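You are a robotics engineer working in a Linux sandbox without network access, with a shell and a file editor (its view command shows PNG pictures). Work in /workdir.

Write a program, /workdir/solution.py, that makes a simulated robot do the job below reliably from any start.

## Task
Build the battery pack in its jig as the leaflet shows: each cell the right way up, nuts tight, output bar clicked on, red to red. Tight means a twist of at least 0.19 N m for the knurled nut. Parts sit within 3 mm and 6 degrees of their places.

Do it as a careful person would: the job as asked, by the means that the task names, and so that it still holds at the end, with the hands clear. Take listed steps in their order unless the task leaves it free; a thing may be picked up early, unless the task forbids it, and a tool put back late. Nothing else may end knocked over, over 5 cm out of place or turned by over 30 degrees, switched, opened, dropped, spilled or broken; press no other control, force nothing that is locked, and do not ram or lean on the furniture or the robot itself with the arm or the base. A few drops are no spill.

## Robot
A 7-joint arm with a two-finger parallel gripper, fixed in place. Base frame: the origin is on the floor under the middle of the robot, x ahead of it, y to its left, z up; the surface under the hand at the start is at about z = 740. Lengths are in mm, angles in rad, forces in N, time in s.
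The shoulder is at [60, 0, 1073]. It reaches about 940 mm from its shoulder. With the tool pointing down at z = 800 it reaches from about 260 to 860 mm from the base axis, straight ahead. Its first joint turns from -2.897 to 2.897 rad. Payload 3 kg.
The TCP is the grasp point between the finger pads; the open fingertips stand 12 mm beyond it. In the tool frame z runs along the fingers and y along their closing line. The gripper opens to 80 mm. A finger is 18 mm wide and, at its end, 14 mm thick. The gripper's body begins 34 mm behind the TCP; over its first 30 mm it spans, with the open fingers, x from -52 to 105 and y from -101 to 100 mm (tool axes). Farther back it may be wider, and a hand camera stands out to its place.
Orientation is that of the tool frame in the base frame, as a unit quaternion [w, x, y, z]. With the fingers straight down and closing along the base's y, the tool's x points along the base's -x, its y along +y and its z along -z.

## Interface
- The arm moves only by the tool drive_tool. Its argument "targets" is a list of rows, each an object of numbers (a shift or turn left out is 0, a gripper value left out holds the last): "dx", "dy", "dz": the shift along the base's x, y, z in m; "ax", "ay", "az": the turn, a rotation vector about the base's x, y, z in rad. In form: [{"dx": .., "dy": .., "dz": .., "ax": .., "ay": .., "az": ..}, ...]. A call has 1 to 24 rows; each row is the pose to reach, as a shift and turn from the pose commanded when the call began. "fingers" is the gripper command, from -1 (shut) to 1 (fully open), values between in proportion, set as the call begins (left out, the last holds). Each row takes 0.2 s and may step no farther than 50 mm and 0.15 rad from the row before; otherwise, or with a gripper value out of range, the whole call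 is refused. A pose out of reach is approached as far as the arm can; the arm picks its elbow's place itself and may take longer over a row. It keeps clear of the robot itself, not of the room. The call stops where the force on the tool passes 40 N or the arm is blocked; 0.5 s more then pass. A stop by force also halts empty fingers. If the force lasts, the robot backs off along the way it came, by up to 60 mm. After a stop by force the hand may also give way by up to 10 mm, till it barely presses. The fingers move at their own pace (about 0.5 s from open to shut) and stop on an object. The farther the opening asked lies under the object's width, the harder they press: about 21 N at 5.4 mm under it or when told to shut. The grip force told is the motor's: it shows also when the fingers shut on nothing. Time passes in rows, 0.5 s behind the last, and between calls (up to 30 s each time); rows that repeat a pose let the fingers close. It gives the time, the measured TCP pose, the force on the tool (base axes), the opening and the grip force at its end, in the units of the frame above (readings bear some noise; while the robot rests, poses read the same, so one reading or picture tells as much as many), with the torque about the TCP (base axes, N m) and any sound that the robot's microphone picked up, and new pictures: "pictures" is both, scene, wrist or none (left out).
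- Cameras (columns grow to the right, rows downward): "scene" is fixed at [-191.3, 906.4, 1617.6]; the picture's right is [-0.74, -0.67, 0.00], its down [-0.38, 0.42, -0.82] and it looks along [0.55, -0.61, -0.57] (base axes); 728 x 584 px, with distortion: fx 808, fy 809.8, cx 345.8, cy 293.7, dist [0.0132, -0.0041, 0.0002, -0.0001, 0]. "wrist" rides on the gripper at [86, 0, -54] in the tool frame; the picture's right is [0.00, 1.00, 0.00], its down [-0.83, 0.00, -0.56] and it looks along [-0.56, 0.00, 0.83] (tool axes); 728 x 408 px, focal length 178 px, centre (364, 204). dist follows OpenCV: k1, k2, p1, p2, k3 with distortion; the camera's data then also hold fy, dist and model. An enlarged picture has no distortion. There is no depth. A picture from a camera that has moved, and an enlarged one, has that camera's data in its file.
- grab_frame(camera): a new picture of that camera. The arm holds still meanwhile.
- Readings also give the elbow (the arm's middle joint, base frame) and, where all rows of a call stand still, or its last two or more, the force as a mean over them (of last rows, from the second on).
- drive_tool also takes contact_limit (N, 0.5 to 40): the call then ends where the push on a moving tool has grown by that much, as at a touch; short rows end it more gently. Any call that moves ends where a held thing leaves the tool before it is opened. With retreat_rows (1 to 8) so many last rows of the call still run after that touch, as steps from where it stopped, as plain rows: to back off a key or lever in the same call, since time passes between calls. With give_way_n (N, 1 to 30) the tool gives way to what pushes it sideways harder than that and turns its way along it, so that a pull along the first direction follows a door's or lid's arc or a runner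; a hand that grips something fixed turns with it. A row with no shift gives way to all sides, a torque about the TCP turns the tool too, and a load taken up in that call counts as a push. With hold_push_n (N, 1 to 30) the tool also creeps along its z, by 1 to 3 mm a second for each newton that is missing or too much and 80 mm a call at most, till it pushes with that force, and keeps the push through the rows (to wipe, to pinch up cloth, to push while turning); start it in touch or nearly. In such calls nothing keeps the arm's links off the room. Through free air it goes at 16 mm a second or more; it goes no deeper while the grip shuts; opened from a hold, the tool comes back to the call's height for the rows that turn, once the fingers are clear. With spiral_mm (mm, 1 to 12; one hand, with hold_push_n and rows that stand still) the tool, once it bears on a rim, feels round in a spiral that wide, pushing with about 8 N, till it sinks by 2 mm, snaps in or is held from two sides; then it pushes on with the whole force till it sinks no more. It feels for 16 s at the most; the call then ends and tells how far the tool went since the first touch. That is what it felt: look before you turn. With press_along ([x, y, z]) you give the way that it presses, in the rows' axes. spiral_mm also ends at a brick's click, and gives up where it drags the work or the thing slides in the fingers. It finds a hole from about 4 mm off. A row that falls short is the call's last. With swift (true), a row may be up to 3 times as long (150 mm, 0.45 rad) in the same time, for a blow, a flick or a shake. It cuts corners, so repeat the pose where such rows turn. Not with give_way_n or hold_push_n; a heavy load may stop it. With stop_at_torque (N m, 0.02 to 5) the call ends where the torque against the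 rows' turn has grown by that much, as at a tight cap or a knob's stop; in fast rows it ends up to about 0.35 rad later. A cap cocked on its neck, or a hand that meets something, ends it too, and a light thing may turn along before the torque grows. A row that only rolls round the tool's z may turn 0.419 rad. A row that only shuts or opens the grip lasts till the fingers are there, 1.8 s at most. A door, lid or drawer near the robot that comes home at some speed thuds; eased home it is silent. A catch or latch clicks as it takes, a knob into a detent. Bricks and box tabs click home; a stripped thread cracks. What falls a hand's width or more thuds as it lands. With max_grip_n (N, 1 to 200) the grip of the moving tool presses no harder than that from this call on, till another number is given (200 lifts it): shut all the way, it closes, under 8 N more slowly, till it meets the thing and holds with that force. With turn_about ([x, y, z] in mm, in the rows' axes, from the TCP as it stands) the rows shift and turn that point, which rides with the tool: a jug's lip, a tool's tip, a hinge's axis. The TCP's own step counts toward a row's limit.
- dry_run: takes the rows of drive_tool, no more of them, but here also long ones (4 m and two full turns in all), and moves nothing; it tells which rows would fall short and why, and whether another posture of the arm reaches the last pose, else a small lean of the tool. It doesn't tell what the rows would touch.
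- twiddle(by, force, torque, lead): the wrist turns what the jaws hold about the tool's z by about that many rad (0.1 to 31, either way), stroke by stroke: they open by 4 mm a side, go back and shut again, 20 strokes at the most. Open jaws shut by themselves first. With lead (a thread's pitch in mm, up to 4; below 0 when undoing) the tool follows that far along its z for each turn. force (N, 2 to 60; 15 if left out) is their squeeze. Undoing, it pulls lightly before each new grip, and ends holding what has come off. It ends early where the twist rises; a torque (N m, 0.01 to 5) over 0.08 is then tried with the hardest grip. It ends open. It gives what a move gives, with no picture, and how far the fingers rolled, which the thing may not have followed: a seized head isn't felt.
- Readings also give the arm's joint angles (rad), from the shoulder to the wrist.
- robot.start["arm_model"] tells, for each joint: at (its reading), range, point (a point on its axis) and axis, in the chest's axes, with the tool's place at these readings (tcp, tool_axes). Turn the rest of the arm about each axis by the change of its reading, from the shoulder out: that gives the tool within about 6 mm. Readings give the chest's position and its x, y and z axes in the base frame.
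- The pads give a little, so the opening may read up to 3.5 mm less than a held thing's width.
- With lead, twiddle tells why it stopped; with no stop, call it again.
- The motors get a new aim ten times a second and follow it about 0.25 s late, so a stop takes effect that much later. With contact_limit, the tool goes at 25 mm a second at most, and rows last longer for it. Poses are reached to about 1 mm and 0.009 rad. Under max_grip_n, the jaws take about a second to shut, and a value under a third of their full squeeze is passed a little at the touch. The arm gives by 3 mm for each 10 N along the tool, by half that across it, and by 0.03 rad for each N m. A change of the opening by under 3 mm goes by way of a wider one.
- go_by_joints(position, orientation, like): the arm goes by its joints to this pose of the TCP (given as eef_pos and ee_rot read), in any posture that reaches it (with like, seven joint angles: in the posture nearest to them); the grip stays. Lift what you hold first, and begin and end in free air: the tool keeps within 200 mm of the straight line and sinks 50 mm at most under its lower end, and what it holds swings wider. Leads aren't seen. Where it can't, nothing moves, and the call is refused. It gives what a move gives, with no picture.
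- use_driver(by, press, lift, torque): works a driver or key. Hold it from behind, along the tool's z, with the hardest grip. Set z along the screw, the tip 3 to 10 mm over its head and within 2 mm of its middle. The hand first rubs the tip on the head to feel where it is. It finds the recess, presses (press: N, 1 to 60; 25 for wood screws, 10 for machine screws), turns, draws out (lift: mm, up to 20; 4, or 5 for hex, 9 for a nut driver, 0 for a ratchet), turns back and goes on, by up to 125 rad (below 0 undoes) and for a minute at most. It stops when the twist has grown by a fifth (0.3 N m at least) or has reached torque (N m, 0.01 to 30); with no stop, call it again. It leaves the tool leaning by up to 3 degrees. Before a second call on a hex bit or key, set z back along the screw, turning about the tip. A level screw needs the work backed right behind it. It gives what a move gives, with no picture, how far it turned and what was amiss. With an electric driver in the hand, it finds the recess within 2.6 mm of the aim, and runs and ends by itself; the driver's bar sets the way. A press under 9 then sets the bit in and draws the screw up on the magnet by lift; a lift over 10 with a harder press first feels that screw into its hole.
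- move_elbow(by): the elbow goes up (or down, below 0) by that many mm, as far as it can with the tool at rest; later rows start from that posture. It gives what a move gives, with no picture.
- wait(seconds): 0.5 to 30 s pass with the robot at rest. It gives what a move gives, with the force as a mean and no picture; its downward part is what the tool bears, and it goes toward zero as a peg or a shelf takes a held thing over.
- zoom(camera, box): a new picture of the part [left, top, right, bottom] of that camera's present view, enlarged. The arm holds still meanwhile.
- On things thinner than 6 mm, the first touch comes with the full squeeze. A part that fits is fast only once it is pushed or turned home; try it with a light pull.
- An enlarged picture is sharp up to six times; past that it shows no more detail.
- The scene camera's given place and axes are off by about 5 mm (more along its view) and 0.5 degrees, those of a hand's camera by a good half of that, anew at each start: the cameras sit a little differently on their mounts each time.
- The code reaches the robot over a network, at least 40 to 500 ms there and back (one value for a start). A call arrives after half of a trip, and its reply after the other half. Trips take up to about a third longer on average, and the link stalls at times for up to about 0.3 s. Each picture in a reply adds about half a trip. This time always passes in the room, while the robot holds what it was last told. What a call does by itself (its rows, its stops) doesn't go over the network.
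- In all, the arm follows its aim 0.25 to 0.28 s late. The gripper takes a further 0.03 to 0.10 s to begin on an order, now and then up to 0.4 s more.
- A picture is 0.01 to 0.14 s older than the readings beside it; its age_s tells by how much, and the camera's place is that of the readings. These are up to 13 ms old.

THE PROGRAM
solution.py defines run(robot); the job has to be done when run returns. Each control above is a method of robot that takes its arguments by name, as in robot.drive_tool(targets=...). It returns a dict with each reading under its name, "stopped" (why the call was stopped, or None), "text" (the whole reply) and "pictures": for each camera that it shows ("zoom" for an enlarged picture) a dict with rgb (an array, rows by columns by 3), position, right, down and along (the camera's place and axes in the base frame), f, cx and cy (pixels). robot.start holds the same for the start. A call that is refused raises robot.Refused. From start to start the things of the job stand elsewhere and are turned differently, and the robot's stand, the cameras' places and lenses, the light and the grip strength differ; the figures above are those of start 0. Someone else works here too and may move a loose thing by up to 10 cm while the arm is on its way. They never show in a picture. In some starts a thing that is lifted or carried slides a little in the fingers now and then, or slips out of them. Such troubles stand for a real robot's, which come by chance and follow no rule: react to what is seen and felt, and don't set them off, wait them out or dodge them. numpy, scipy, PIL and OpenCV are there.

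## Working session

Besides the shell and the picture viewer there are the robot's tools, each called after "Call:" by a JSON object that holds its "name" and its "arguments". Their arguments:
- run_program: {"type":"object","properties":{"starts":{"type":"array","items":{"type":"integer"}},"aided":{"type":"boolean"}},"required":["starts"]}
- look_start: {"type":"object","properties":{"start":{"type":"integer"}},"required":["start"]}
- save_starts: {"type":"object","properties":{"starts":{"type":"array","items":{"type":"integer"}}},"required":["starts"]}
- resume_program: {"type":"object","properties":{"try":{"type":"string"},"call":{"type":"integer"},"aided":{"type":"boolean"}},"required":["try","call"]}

Start 0 reads:
clock: 0.0
eef_pos: [476.1, 52.9, 1027.7]
ee_rot: [0.0, 0.0, 1.0, 0.0]
wrist_force: [0.6, 0.0, -0.5]
ft_torque: [0.01, 0.01, 0.04]
finger_gap: 79.9
grasp_force: 0.1
joint angles: [0.12, -0.333, 0.005, 2.546, 0.002, 0.929, 0.126]
elbow: [34.6, -5.6, 1399.6]
chest position: [-0.1, 0.1, 1073.0]
chest axes: [[1.0, 0.0, 0.0], [0.0, 1.0, 0.0], [0.0, 0.0, 1.0]]
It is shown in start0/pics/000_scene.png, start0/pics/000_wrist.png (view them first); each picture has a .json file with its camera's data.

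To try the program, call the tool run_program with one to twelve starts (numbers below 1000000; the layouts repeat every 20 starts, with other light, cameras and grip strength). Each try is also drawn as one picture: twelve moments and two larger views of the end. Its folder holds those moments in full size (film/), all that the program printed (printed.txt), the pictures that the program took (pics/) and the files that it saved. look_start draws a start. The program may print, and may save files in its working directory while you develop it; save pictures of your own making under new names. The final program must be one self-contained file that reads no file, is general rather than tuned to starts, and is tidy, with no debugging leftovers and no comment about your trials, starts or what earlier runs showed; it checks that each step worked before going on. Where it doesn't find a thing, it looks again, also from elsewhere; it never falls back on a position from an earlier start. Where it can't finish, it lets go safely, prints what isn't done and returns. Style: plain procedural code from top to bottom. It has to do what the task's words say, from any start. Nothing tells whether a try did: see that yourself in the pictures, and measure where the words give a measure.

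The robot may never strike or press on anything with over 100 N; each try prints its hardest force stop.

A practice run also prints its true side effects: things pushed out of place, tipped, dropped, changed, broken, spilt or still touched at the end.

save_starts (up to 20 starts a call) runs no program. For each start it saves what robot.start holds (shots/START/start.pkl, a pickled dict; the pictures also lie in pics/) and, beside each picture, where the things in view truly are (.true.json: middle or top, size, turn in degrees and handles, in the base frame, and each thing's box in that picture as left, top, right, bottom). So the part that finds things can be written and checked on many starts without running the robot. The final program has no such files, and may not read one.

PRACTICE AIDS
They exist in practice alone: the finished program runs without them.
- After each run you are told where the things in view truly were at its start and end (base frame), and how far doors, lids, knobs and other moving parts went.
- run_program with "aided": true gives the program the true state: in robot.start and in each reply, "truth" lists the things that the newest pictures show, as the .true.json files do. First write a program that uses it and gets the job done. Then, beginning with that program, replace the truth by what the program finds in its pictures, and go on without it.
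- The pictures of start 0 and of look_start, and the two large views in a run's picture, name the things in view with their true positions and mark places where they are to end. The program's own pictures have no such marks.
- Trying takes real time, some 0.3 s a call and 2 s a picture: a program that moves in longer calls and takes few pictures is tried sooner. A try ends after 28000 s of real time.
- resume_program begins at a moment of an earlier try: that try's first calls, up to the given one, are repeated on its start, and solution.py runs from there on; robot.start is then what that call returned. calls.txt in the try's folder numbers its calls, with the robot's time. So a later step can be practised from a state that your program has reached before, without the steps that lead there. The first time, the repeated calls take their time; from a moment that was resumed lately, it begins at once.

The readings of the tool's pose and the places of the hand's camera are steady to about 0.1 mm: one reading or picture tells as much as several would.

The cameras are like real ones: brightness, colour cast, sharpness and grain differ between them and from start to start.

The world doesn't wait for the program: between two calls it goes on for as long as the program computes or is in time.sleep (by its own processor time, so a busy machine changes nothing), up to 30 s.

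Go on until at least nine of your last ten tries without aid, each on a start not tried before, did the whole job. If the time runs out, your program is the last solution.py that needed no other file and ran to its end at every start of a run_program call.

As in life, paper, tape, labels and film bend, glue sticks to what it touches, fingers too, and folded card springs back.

```bash
cd /workdir; ls -laR . | head -50; cat start0/pics/*.json; nproc; free -g; python3 -c "import cv2, numpy, scipy, sys; print(cv2.__version__, numpy.__version__, scipy.__version__, sys.version)"; pip list 2>/dev/null
```

```text
.:
total 16
drwxr-xr-x  4 agent agent 4096 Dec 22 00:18 .
drwxr-xr-x 22 root  root  4096 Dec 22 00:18 ..
drwxr-xr-x  2 agent agent 4096 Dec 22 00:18 pics
drwxr-xr-x  3 agent agent 4096 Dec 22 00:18 start0

./pics:
total 8
drwxr-xr-x 2 agent agent 4096 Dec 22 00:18 .
drwxr-xr-x 4 agent agent 4096 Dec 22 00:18 ..

./start0:
total 12
drwxr-xr-x 3 agent agent 4096 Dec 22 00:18 .
drwxr-xr-x 4 agent agent 4096 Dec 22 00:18 ..
drwxr-xr-x 2 agent agent 4096 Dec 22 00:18 pics

./start0/pics:
total 892
drwxr-xr-x 2 agent agent   4096 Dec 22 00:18 .
drwxr-xr-x 3 agent agent   4096 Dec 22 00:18 ..
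-rw-r--r-- 1 agent agent    277 Jan  1  1970 000_scene.json
-rw-r--r-- 1 agent agent 541122 Jan  1  1970 000_scene.png
-rw-r--r-- 1 agent agent    193 Jan  1  1970 000_wrist.json
-rw-r--r-- 1 agent agent 350909 Jan  1  1970 000_wrist.png
{"position": [-191.3, 906.4, 1617.6], "right": [-0.7434, -0.6689, 0.0], "down": [-0.3788, 0.4211, -0.8241], "along": [0.5512, -0.6126, -0.5664], "f": 808.0, "cx": 345.8, "cy": 293.7, "fy": 809.8, "dist": [0.0132, -0.0041, 0.0002, -0.0001, 0], "model": "radial", "age_s": 0.117}{"position": [390.5, 52.8, 1082.0], "right": [0.0012, 1.0, 0.0007], "down": [0.8263, -0.0014, 0.5633], "along": [0.5633, -0.0001, -0.8263], "f": 177.8, "cx": 364.0, "cy": 204.0, "age_s": 0.017}2
               total        used        free      shared  buff/cache   available
Mem:               3           0           3           0           0           3
Swap:              0           0           0
4.12.0 2.3.5 1.16.1 3.13.15 (main, Aug  5 2026, 12:25:43) [GCC 15.3.0]
```

View /workdir/start0/pics/000_scene.png

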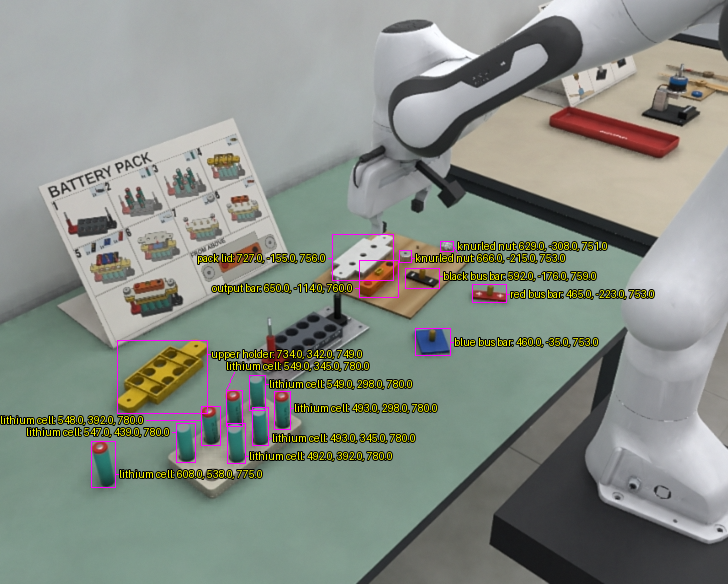

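View /workdir/start0/pics/000_wrist.png

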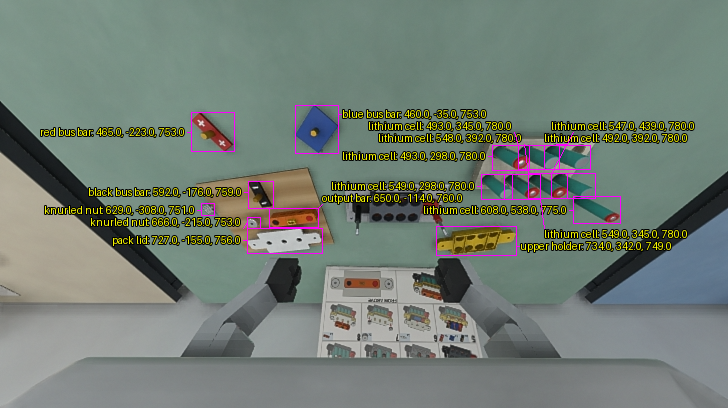

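Call:
{"name": "save_starts", "arguments": {"starts": [0,1,2,3,4,5,6,7,8,9,10,11,12,13,14,15,16,17,18,19]}}

```text
shots/0: start.pkl, pics/000_scene.true.json, pics/000_wrist.true.json
shots/1: start.pkl, pics/000_scene.true.json, pics/000_wrist.true.json
shots/2: start.pkl, pics/000_scene.true.json, pics/000_wrist.true.json
shots/3: start.pkl, pics/000_scene.true.json, pics/000_wrist.true.json
shots/4: start.pkl, pics/000_scene.true.json, pics/000_wrist.true.json
shots/5: start.pkl, pics/000_scene.true.json, pics/000_wrist.true.json
shots/6: start.pkl, pics/000_scene.true.json, pics/000_wrist.true.json
shots/7: start.pkl, pics/000_scene.true.json, pics/000_wrist.true.json
shots/8: start.pkl, pics/000_scene.true.json, pics/000_wrist.true.json
shots/9: start.pkl, pics/000_scene.true.json, pics/000_wrist.true.json
shots/10: start.pkl, pics/000_scene.true.json, pics/000_wrist.true.json
shots/11: start.pkl, pics/000_scene.true.json, pics/000_wrist.true.json
shots/12: start.pkl, pics/000_scene.true.json, pics/000_wrist.true.json
shots/13: start.pkl, pics/000_scene.true.json, pics/000_wrist.true.json
shots/14: start.pkl, pics/000_scene.true.json, pics/000_wrist.true.json
shots/15: start.pkl, pics/000_scene.true.json, pics/000_wrist.true.json
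shots/16: start.pkl, pics/000_scene.true.json, pics/000_wrist.true.json
shots/17: start.pkl, pics/000_scene.true.json, pics/000_wrist.true.json
shots/18: start.pkl, pics/000_scene.true.json, pics/000_wrist.true.json
shots/19: start.pkl, pics/000_scene.true.json, pics/000_wrist.true.json
```

```bash
cd /workdir; cat > solution.py <<'EOF'
import numpy as np, pickle
from PIL import Image
def run(robot):
    s = robot.start
    for k,v in s.items():
        if k!='pictures': print(k, v)
    r = robot.zoom(camera='scene', box=[30,110,300,350])
    print({k:(v if k!='rgb' else v.shape) for k,v in r['pictures']['zoom'].items()})
    print({k:v for k,v in r.items() if k!='pictures'})
    for box in ([40,150,170,260],[130,115,260,225],[70,230,200,340],[170,200,300,310],[250,280,380,390],[320,220,460,330],[400,270,520,370],[100,330,230,430],[160,370,310,500]):
        r = robot.zoom(camera='scene', box=box)
EOF
```

```text
(no output)
```

Call:
{"name": "run_program", "arguments": {"starts": [0], "aided": true}}

```text
start 0: the program ran to its end; ended at 3 s after 10 calls; force stops 0; side effects: none; picture: runs/002_start0/film.png
truly, at the start (base frame, mm): lithium cell middle [608.0, 538.0, 775.0], turned 73.0 degrees; lithium cell middle [549.0, 345.0, 780.0], turned -89.0 degrees; lithium cell middle [492.0, 392.0, 780.0], turned -89.0 degrees; lithium cell middle [547.0, 439.0, 780.0], turned -89.0 degrees; lithium cell middle [493.0, 298.0, 780.0], turned -89.0 degrees; lithium cell middle [548.0, 392.0, 780.0], turned -89.0 degrees; lithium cell middle [493.0, 345.0, 780.0], turned -89.0 degrees; lithium cell middle [549.0, 298.0, 780.0], turned -89.0 degrees; upper holder middle [734.0, 342.0, 749.0], turned -79.0 degrees; red bus bar middle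 [465.0, -223.0, 753.0], turned -58.0 degrees; blue bus bar middle [460.0, -35.0, 753.0], turned -131.0 degrees; black bus bar middle [592.0, -176.0, 759.0], turned -81.0 degrees; pack lid middle [727.0, -155.0, 756.0], turned -81.0 degrees; knurled nut middle [666.0, -215.0, 753.0], turned -81.0 degrees; knurled nut middle [629.0, -308.0, 751.0], turned 20.0 degrees; output bar middle [650.0, -114.0, 760.0], turned -81.0 degrees
truly, at the end (base frame, mm): lithium cell middle [608.0, 538.0, 775.0], turned 73.0 degrees; lithium cell middle [549.0, 345.0, 780.0], turned -89.0 degrees; lithium cell middle [492.0, 392.0, 780.0], turned -89.0 degrees; lithium cell middle [547.0, 439.0, 780.0], turned -89.0 degrees; lithium cell middle [493.0, 298.0, 780.0], turned -89.0 degrees; lithium cell middle [548.0, 392.0, 780.0], turned -89.0 degrees; lithium cell middle [493.0, 345.0, 780.0], turned -89.0 degrees; lithium cell middle [549.0, 298.0, 780.0], turned -89.0 degrees; upper holder middle [734.0, 342.0, 749.0], turned -79.0 degrees; red bus bar middle [465.0, -223.0, 753.0], turned -58.0 degrees; blue bus bar middle [460.0, -35.0, 753.0], turned -131.0 degrees; black bus bar middle [592.0, -176.0, 759.0], turned -81.0 degrees; pack lid middle [727.0, -155.0, 756.0], turned -81.0 degrees; knurled nut middle [666.0, -215.0, 753.0], turned -81.0 degrees; knurled nut middle [629.0, -308.0, 751.0], turned 20.0 degrees; output bar middle [650.0, -114.0, 760.0], turned -81.0 degrees
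]), 'f': 1962.2, 'cx': 802.2, 'cy': 444.7, 'age_s': 0.093, 'rgb': (581, 728, 3)}
{'stopped': None, 'text': '2.43 times; it has an f, cx and cy of its own', '2.43 times; it has an f, cx and cy of its own': '', 'truth': [{'name': 'lithium cell', 'centre': [608.0, 538.0, 775.0], 'size': [21.0, 21.0, 70.0], 'yaw': 73.0, 'tilt': 0, 'foot_top_z': [740.0, 810.0]}, {'name': 'lithium cell', 'centre': [549.0, 345.0, 780.0], 'size': [21.0, 21.0, 70.0], 'yaw': -89.0, 'tilt': 0, 'foot_top_z': [745.0, 815.0]}, {'name': 'lithium cell', 'centre': [492.0, 392.0, 780.0], 'size': [21.0, 21.0, 70.0], 'yaw': -89.0, 'tilt': 180, 'foot_top_z': [745.0, 815.0]}, {'name': 'lithium cell', 'centre': [547.0, 439.0, 780.0], 'size': [21.0, 21.0, 70.0], 'yaw': -89.0, 'tilt': 180, 'foot_top_z': [745.0, 815.0]}, {'name': 'lithium cell', 'centre': [493.0, 298.0, 780.0], 'size': [21.0, 21.0, 70.0], 'yaw': -89.0, 'tilt': 0, 'foot_top_z': [745.0, 815.0]}, {'name': 'lithium cell', 'centre': [548.0, 392.0, 780.0], 'size': [21.0, 21.0, 70.0], 'yaw': -89.0, 'tilt': 0, 'foot_top_z': [745.0, 815.0]}, {'name': 'lithium cell', 'centre': [493.0, 345.0, 780.0], 'size': [21.0, 21.0, 70.0], 'yaw': -89.0, 'tilt': 180, 'foot_top_z': [745.0, 815.0]}, {'name': 'lithium cell', 'centre': [549.0, 298.0, 780.0], 'size': [21.0, 21.0, 70.0], 'yaw': -89.0, 'tilt': 180, 'foot_top_z': [745.0, 815.0]}, {'name': 'upper holder', 'centre': [734.0, 342.0, 749.0], 'size': [192.0, 72.0, 18.0], 'yaw': -79.0, 'tilt': 0, 'foot_top_z': [740.0, 758.0]}, {'name': 'red bus bar', 'centre': [465.0, -223.0, 753.0], 'size': [24.0, 64.0, 27.0], 'yaw': -58.0, 'tilt': 0, 'foot_top_z': [740.0, 767.0]}, {'name': 'blue bus bar', 'centre': [460.0, -35.0, 753.0], 'size': [50.0, 64.0, 27.0], 'yaw': -131.0, 'tilt': 0, 'foot_top_z': [740.0, 767.0]}, {'name': 'black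 bus bar', 'centre': [592.0, -176.0, 759.0], 'size': [24.0, 64.0, 27.0], 'yaw': -81.0, 'tilt': 0, 'foot_top_z': [746.0, 773.0]}, {'name': 'pack lid', 'centre': [727.0, -155.0, 756.0], 'size': [192.0, 72.0, 5.0], 'yaw': -81.0, 'tilt': 0, 'foot_top_z': [754.0, 759.0]}, {'name': 'knurled nut', 'centre': [666.0, -215.0, 753.0], 'size': [25.0, 25.0, 15.0], 'yaw': -81.0, 'tilt': 0, 'foot_top_z': [746.0, 761.0]}, {'name': 'knurled nut', 'centre': [629.0, -308.0, 751.0], 'size': [25.0, 25.0, 15.0], 'yaw': 20.0, 'tilt': 38, 'foot_top_z': [736.0, 766.0]}, {'name': 'output bar', 'centre': [650.0, -114.0, 760.0], 'size': [108.0, 26.0, 29.0], 'yaw': -81.0, 'tilt': 0, 'foot_top_z': [746.0, 775.0]}]}
```

```bash
cd /workdir; ls -R runs | head -80; cat runs/002_start0/printed.txt | cut -c1-2500 | head -40; cat runs/002_start0/calls.txt; cat shots/0/pics/000_scene.true.json
```

```text
runs:
002_start0

runs/002_start0:
calls.txt
film
film.png
pics
printed.txt
solution.py

runs/002_start0/film:
00_0s.png
01_0s.png
02_0s.png
03_0s.png
04_0s.png
05_0s.png
06_3s.png
07_3s.png
08_3s.png
09_3s.png
10_3s.png
11_3s.png

runs/002_start0/pics:
000_scene.json
000_scene.png
000_wrist.json
000_wrist.png
001_zoom.json
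001_zoom.png
002_zoom.json
002_zoom.png
003_zoom.json
003_zoom.png
004_zoom.json
004_zoom.png
005_zoom.json
005_zoom.png
006_zoom.json
006_zoom.png
007_zoom.json
007_zoom.png
008_zoom.json
008_zoom.png
009_zoom.json
009_zoom.png
010_zoom.json
010_zoom.png
stopped None
text clock: 0.0
eef_pos: [476.1, 52.9, 1027.7]
ee_rot: [0.0, 0.0, 1.0, 0.0]
wrist_force: [0.6, 0.0, -0.5]
ft_torque: [0.01, 0.01, 0.04]
finger_gap: 79.9
grasp_force: 0.1
joint angles: [0.12, -0.333, 0.005, 2.546, 0.002, 0.929, 0.126]
elbow: [34.6, -5.6, 1399.6]
chest position: [-0.1, 0.1, 1073.0]
chest axes: [[1.0, 0.0, 0.0], [0.0, 1.0, 0.0], [0.0, 0.0, 1.0]]
clock 0.0
eef_pos [476.1, 52.9, 1027.7]
ee_rot [0.0, 0.0, 1.0, 0.0]
wrist_force [0.6, 0.0, -0.5]
ft_torque [0.01, 0.01, 0.04]
finger_gap 79.9
grasp_force 0.1
joint angles [0.12, -0.333, 0.005, 2.546, 0.002, 0.929, 0.126]
elbow [34.6, -5.6, 1399.6]
chest position [-0.1, 0.1, 1073.0]
chest axes [[1.0, 0.0, 0.0], [0.0, 1.0, 0.0], [0.0, 0.0, 1.0]]
truth [{'name': 'lithium cell', 'centre': [608.0, 538.0, 775.0], 'size': [21.0, 21.0, 70.0], 'yaw': 73.0, 'tilt': 0, 'foot_top_z': [740.0, 810.0]}, {'name': 'lithium cell', 'centre': [549.0, 345.0, 780.0], 'size': [21.0, 21.0, 70.0], 'yaw': -89.0, 'tilt': 0, 'foot_top_z': [745.0, 815.0]}, {'name': 'lithium cell', 'centre': [492.0, 392.0, 780.0], 'size': [21.0, 21.0, 70.0], 'yaw': -89.0, 'tilt': 180, 'foot_top_z': [745.0, 815.0]}, {'name': 'lithium cell', 'centre': [547.0, 439.0, 780.0], 'size': [21.0, 21.0, 70.0], 'yaw': -89.0, 'tilt': 180, 'foot_top_z': [745.0, 815.0]}, {'name': 'lithium cell', 'centre': [493.0, 298.0, 780.0], 'size': [21.0, 21.0, 70.0], 'yaw': -89.0, 'tilt': 0, 'foot_top_z': [745.0, 815.0]}, {'name': 'lithium cell', 'centre': [548.0, 392.0, 780.0], 'size': [21.0, 21.0, 70.0], 'yaw': -89.0, 'tilt':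 0, 'foot_top_z': [745.0, 815.0]}, {'name': 'lithium cell', 'centre': [493.0, 345.0, 780.0], 'size': [21.0, 21.0, 70.0], 'yaw': -89.0, 'tilt': 180, 'foot_top_z': [745.0, 815.0]}, {'name': 'lithium cell', 'centre': [549.0, 298.0, 780.0], 'size': [21.0, 21.0, 70.0], 'yaw': -89.0, 'tilt': 180, 'foot_top_z': [745.0, 815.0]}, {'name': 'upper holder', 'centre': [734.0, 342.0, 749.0], 'size': [192.0, 72.0, 18.0], 'yaw': -79.0, 'tilt': 0, 'foot_top_z': [740.0, 758.0]}, {'name': 'red bus bar', 'centre': [465.0, -223.0, 753.0], 'size': [24.0, 64.0, 27.0], 'yaw': -58.0, 'tilt': 0, 'foot_top_z': [740.0, 767.0]}, {'name': 'blue bus bar', 'centre': [460.0, -35.0, 753.0], 'size': [50.0, 64.0, 27.0], 'yaw': -131.0, 'tilt': 0, 'foot_top_z': [740.0, 767.0]}, {'name': 'black bus bar', 'centre': [592.0, -176.0, 759.0], 'size': [24.0, 64.0, 27.0], 'yaw': -81.0, 'tilt': 0, 'foot_top_z': [746.0, 773.0]}, {'name': 'pack lid', 'centre': [727.0, -155.0, 756.0], 'size': [192.0, 72.0, 5.0], 'yaw': -81.0, 'tilt': 0, 'foot_top_z': [754.0, 759.0]}, {'name': 'knurled nut', 'centre': [666.0, -215.0, 753.0], 'size': [25.0, 25.0, 15.0], 'yaw': -81.0, 'tilt': 0, 'foot_top_z': [746.0, 761.0]}, {'name': 'knurled nut', 'centre': [629.0, -308.0, 751.0], 'size': [25.0, 25.0, 15.0], 'yaw': 20.0, 'tilt': 38, 'foot_top_z': [736.0, 766.0]}, {'name': 'output bar', 'centre': [650.0, -114.0, 760.0], 'size': [108.0, 26.0, 29.0], 'yaw': -81.0, 'tilt': 0, 'foot_top_z': [746.0, 775.0]}]
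arm_model {'at': [0.1206, -0.33336, 0.00611, 2.54591, 0.00244, 0.92886, 0.12479], 'range': [[-2.86234, 2.86234], [-1.72788, 1.72788], [-2.86234, 2.86234], [0.10472, 3.03687], [-2.86234, 2.86234], [-0.57596, 3.12414], [-3.64774, 2.07694]], 'point': [[60.0, 0.0, 0.0], [60.0, 0.0, 0.0], [-42.7, -12.4, 298.6], [34.7, -2.6, 325.6], [388.8, 42.1, 161.8], [388.8, 42.1, 161.8], [476.2, 53.0, 54.8]], 'axis': [[0.0, 0.0, 1.0], [-0.1203, 0.9927, 0.0], [-0.3249, -0.0394, 0.9449], [-0.126, 0.992, -0.002], [0.7948, 0.0997, -0.5986], [-0.1245, 0.9922, 0.0], [0.0002, 0.0, -1.0]], 'slides': [False, False, False, False, False, False, False], 'tcp': [476.2, 53.0, -45.2], 'tool_axes': [[-1.0, 0.0, -0.0002], [0.0, 1.0, 0.0], [0.0002, 0.0, -1.0]]}
{'position': array([-191.3,  906.4, 1617.6]), 'right': array([-0.7434, -0.6689,  0.    ]), 'down': array([-0.3788,  0.4211, -0.8241]), 'along': array([ 0.5512, -0.6126, -0.5664]), 'f': 1962.2, 'cx': 802.2, 'cy': 444.7, 'age_s': 0.093, 'rgb': (581, 728, 3)}
{'stopped': None, 'text': '2.43 times; it has an f, cx and cy of its own', '2.43 times; it has an f, cx and cy of its own': '', 'truth': [{'name': 'lithium cell', 'centre': [608.0, 538.0, 775.0], 'size': [21.0, 21.0, 70.0], 'yaw': 73.0, 'tilt': 0, 'foot_top_z': [740.0, 810.0]}, {'name': 'lithium cell', 'centre': [549.0, 345.0, 780.0], 'size': [21.0, 21.0, 70.0], 'yaw': -89.0, 'tilt': 0, 'foot_top_z': [745.0, 815.0]}, {'name': 'lithium cell', 'centre': [492.0, 392.0, 780.0], 'size': [21.0, 21.0, 70.0], 'yaw': -89.0, 'tilt': 180, 'foot_top_z': [745.0, 815.0]}, {'name': 'lithium cell', 'centre': [547.0, 439.0, 780.0], 'size': [21.0, 21.0, 70.0], 'yaw': -89.0, 'tilt': 180, 'foot_top_z': [745.0, 815.0]}, {'name': 'lithium cell', 'centre': [493.0, 298.0, 780.0], 'size': [21.0, 21.0, 70.0], 'yaw': -89.0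, 'tilt': 0, 'foot_top_z': [745.0, 815.0]}, {'name': 'lithium cell', 'centre': [548.0, 392.0, 780.0], 'size': [21.0, 21.0, 70.0], 'yaw': -89.0, 'tilt': 0, 'foot_top_z': [745.0, 815.0]}, {'name': 'lithium cell', 'centre': [493.0, 345.0, 780.0], 'size': [21.0, 21.0, 70.0], 'yaw': -89.0, 'tilt': 180, 'foot_top_z': [745.0, 815.0]}, {'name': 'lithium cell', 'centre': [549.0, 298.0, 780.0], 'size': [21.0, 21.0, 70.0], 'yaw': -89.0, 'tilt': 180, 'foot_top_z': [745.0, 815.0]}, {'name': 'upper holder', 'centre': [734.0, 342.0, 749.0], 'size': [192.0, 72.0, 18.0], 'yaw': -79.0, 'tilt': 0, 'foot_top_z': [740.0, 758.0]}, {'name': 'red bus bar', 'centre': [465.0, -223.0, 753.0], 'size': [24.0, 64.0, 27.0], 'yaw': -58.0, 'tilt': 0, 'foot_top_z': [740.0, 767.0]}, {'name': 'blue bus bar', 'centre': [460.0, -35.0, 753.0], 'size': [50.0, 64.0, 27.0], 'yaw': -131.0, 'tilt': 0, 'foot_top_z': [740.0, 767.0]}, {'name': 'black bus bar', 'centre': [592.0, -176.0, 759.0], 'size': [24.0, 64.0, 27.0], 'yaw': -81.0, 'tilt': 0, 'foot_top_z': [746.0, 773.0]}, {'name': 'pack lid', 'centre': [727.0, -155.0, 756.0], 'size': [192.0, 72.0, 5.0], 'yaw': -81.0, 'tilt': 0, 'foot_top_z': [754.0, 759.0]}, {'name': 'knurled nut', 'centre': [666.0, -215.0, 753.0], 'size': [25.0, 25.0, 15.0], 'yaw': -81.0, 'tilt': 0, 'foot_top_z': [746.0, 761.0]}, {'name': 'knurled nut', 'centre': [629.0, -308.0, 751.0], 'size': [25.0, 25.0, 15.0], 'yaw': 20.0, 'tilt': 38, 'foot_top_z': [736.0, 766.0]}, {'name': 'output bar', 'centre': [650.0, -114.0, 760.0], 'size': [108.0, 26.0, 29.0], 'yaw': -81.0, 'tilt': 0, 'foot_top_z': [746.0, 775.0]}]}
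1 0.1 s zoom
2 0.3 s zoom
3 0.6 s zoom
4 0.9 s zoom
5 1.1 s zoom
6 1.4 s zoom
7 1.6 s zoom
8 1.9 s zoom
9 2.1 s zoom
10 2.4 s zoom
{"time_s": 0.0, "things": [{"name": "lithium cell", "centre": [608.0, 538.0, 775.0], "size": [21.0, 21.0, 70.0], "yaw": 73.0, "tilt": 0, "foot_top_z": [740.0, 810.0], "box": [91, 441, 115, 487]}, {"name": "lithium cell", "centre": [549.0, 345.0, 780.0], "size": [21.0, 21.0, 70.0], "yaw": -89.0, "tilt": 0, "foot_top_z": [745.0, 815.0], "box": [226, 390, 242, 426]}, {"name": "lithium cell", "centre": [492.0, 392.0, 780.0], "size": [21.0, 21.0, 70.0], "yaw": -89.0, "tilt": 180, "foot_top_z": [745.0, 815.0], "box": [227, 423, 245, 463]}, {"name": "lithium cell", "centre": [547.0, 439.0, 780.0], "size": [21.0, 21.0, 70.0], "yaw": -89.0, "tilt": 180, "foot_top_z": [745.0, 815.0], "box": [176, 423, 195, 462]}, {"name": "lithium cell", "centre": [493.0, 298.0, 780.0], "size": [21.0, 21.0, 70.0], "yaw": -89.0, "tilt": 0, "foot_top_z": [745.0, 815.0], "box": [274, 391, 290, 429]}, {"name": "lithium cell", "centre": [548.0, 392.0, 780.0], "size": [21.0, 21.0, 70.0], "yaw": -89.0, "tilt": 0, "foot_top_z": [745.0, 815.0], "box": [201, 406, 220, 445]}, {"name": "lithium cell", "centre": [493.0, 345.0, 780.0], "size": [21.0, 21.0, 70.0], "yaw": -89.0, "tilt": 180, "foot_top_z": [745.0, 815.0], "box": [252, 407, 268, 445]}, {"name": "lithium cell", "centre": [549.0, 298.0, 780.0], "size": [21.0, 21.0, 70.0], "yaw": -89.0, "tilt": 180, "foot_top_z": [745.0, 815.0], "box": [249, 375, 265, 410]}, {"name": "upper holder", "centre": [734.0, 342.0, 749.0], "size": [192.0, 72.0, 18.0], "yaw": -79.0, "tilt": 0, "foot_top_z": [740.0, 758.0], "box": [117, 340, 207, 413]}, {"name": "red bus bar", "centre": [465.0, -223.0, 753.0], "size": [24.0, 64.0, 27.0], "yaw": -58.0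, "tilt": 0, "foot_top_z": [740.0, 767.0], "box": [472, 284, 506, 302]}, {"name": "blue bus bar", "centre": [460.0, -35.0, 753.0], "size": [50.0, 64.0, 27.0], "yaw": -131.0, "tilt": 0, "foot_top_z": [740.0, 767.0], "box": [415, 328, 450, 355]}, {"name": "black bus bar", "centre": [592.0, -176.0, 759.0], "size": [24.0, 64.0, 27.0], "yaw": -81.0, "tilt": 0, "foot_top_z": [746.0, 773.0], "box": [405, 268, 439, 288]}, {"name": "pack lid", "centre": [727.0, -155.0, 756.0], "size": [192.0, 72.0, 5.0], "yaw": -81.0, "tilt": 0, "foot_top_z": [754.0, 759.0], "box": [332, 234, 393, 280]}, {"name": "knurled nut", "centre": [666.0, -215.0, 753.0], "size": [25.0, 25.0, 15.0], "yaw": -81.0, "tilt": 0, "foot_top_z": [746.0, 761.0], "box": [399, 250, 411, 262]}, {"name": "knurled nut", "centre": [629.0, -308.0, 751.0], "size": [25.0, 25.0, 15.0], "yaw": 20.0, "tilt": 38, "foot_top_z": [736.0, 766.0], "box": [440, 241, 453, 251]}, {"name": "output bar", "centre": [650.0, -114.0, 760.0], "size": [108.0, 26.0, 29.0], "yaw": -81.0, "tilt": 0, "foot_top_z": [746.0, 775.0], "box": [359, 260, 398, 297]}]}
```

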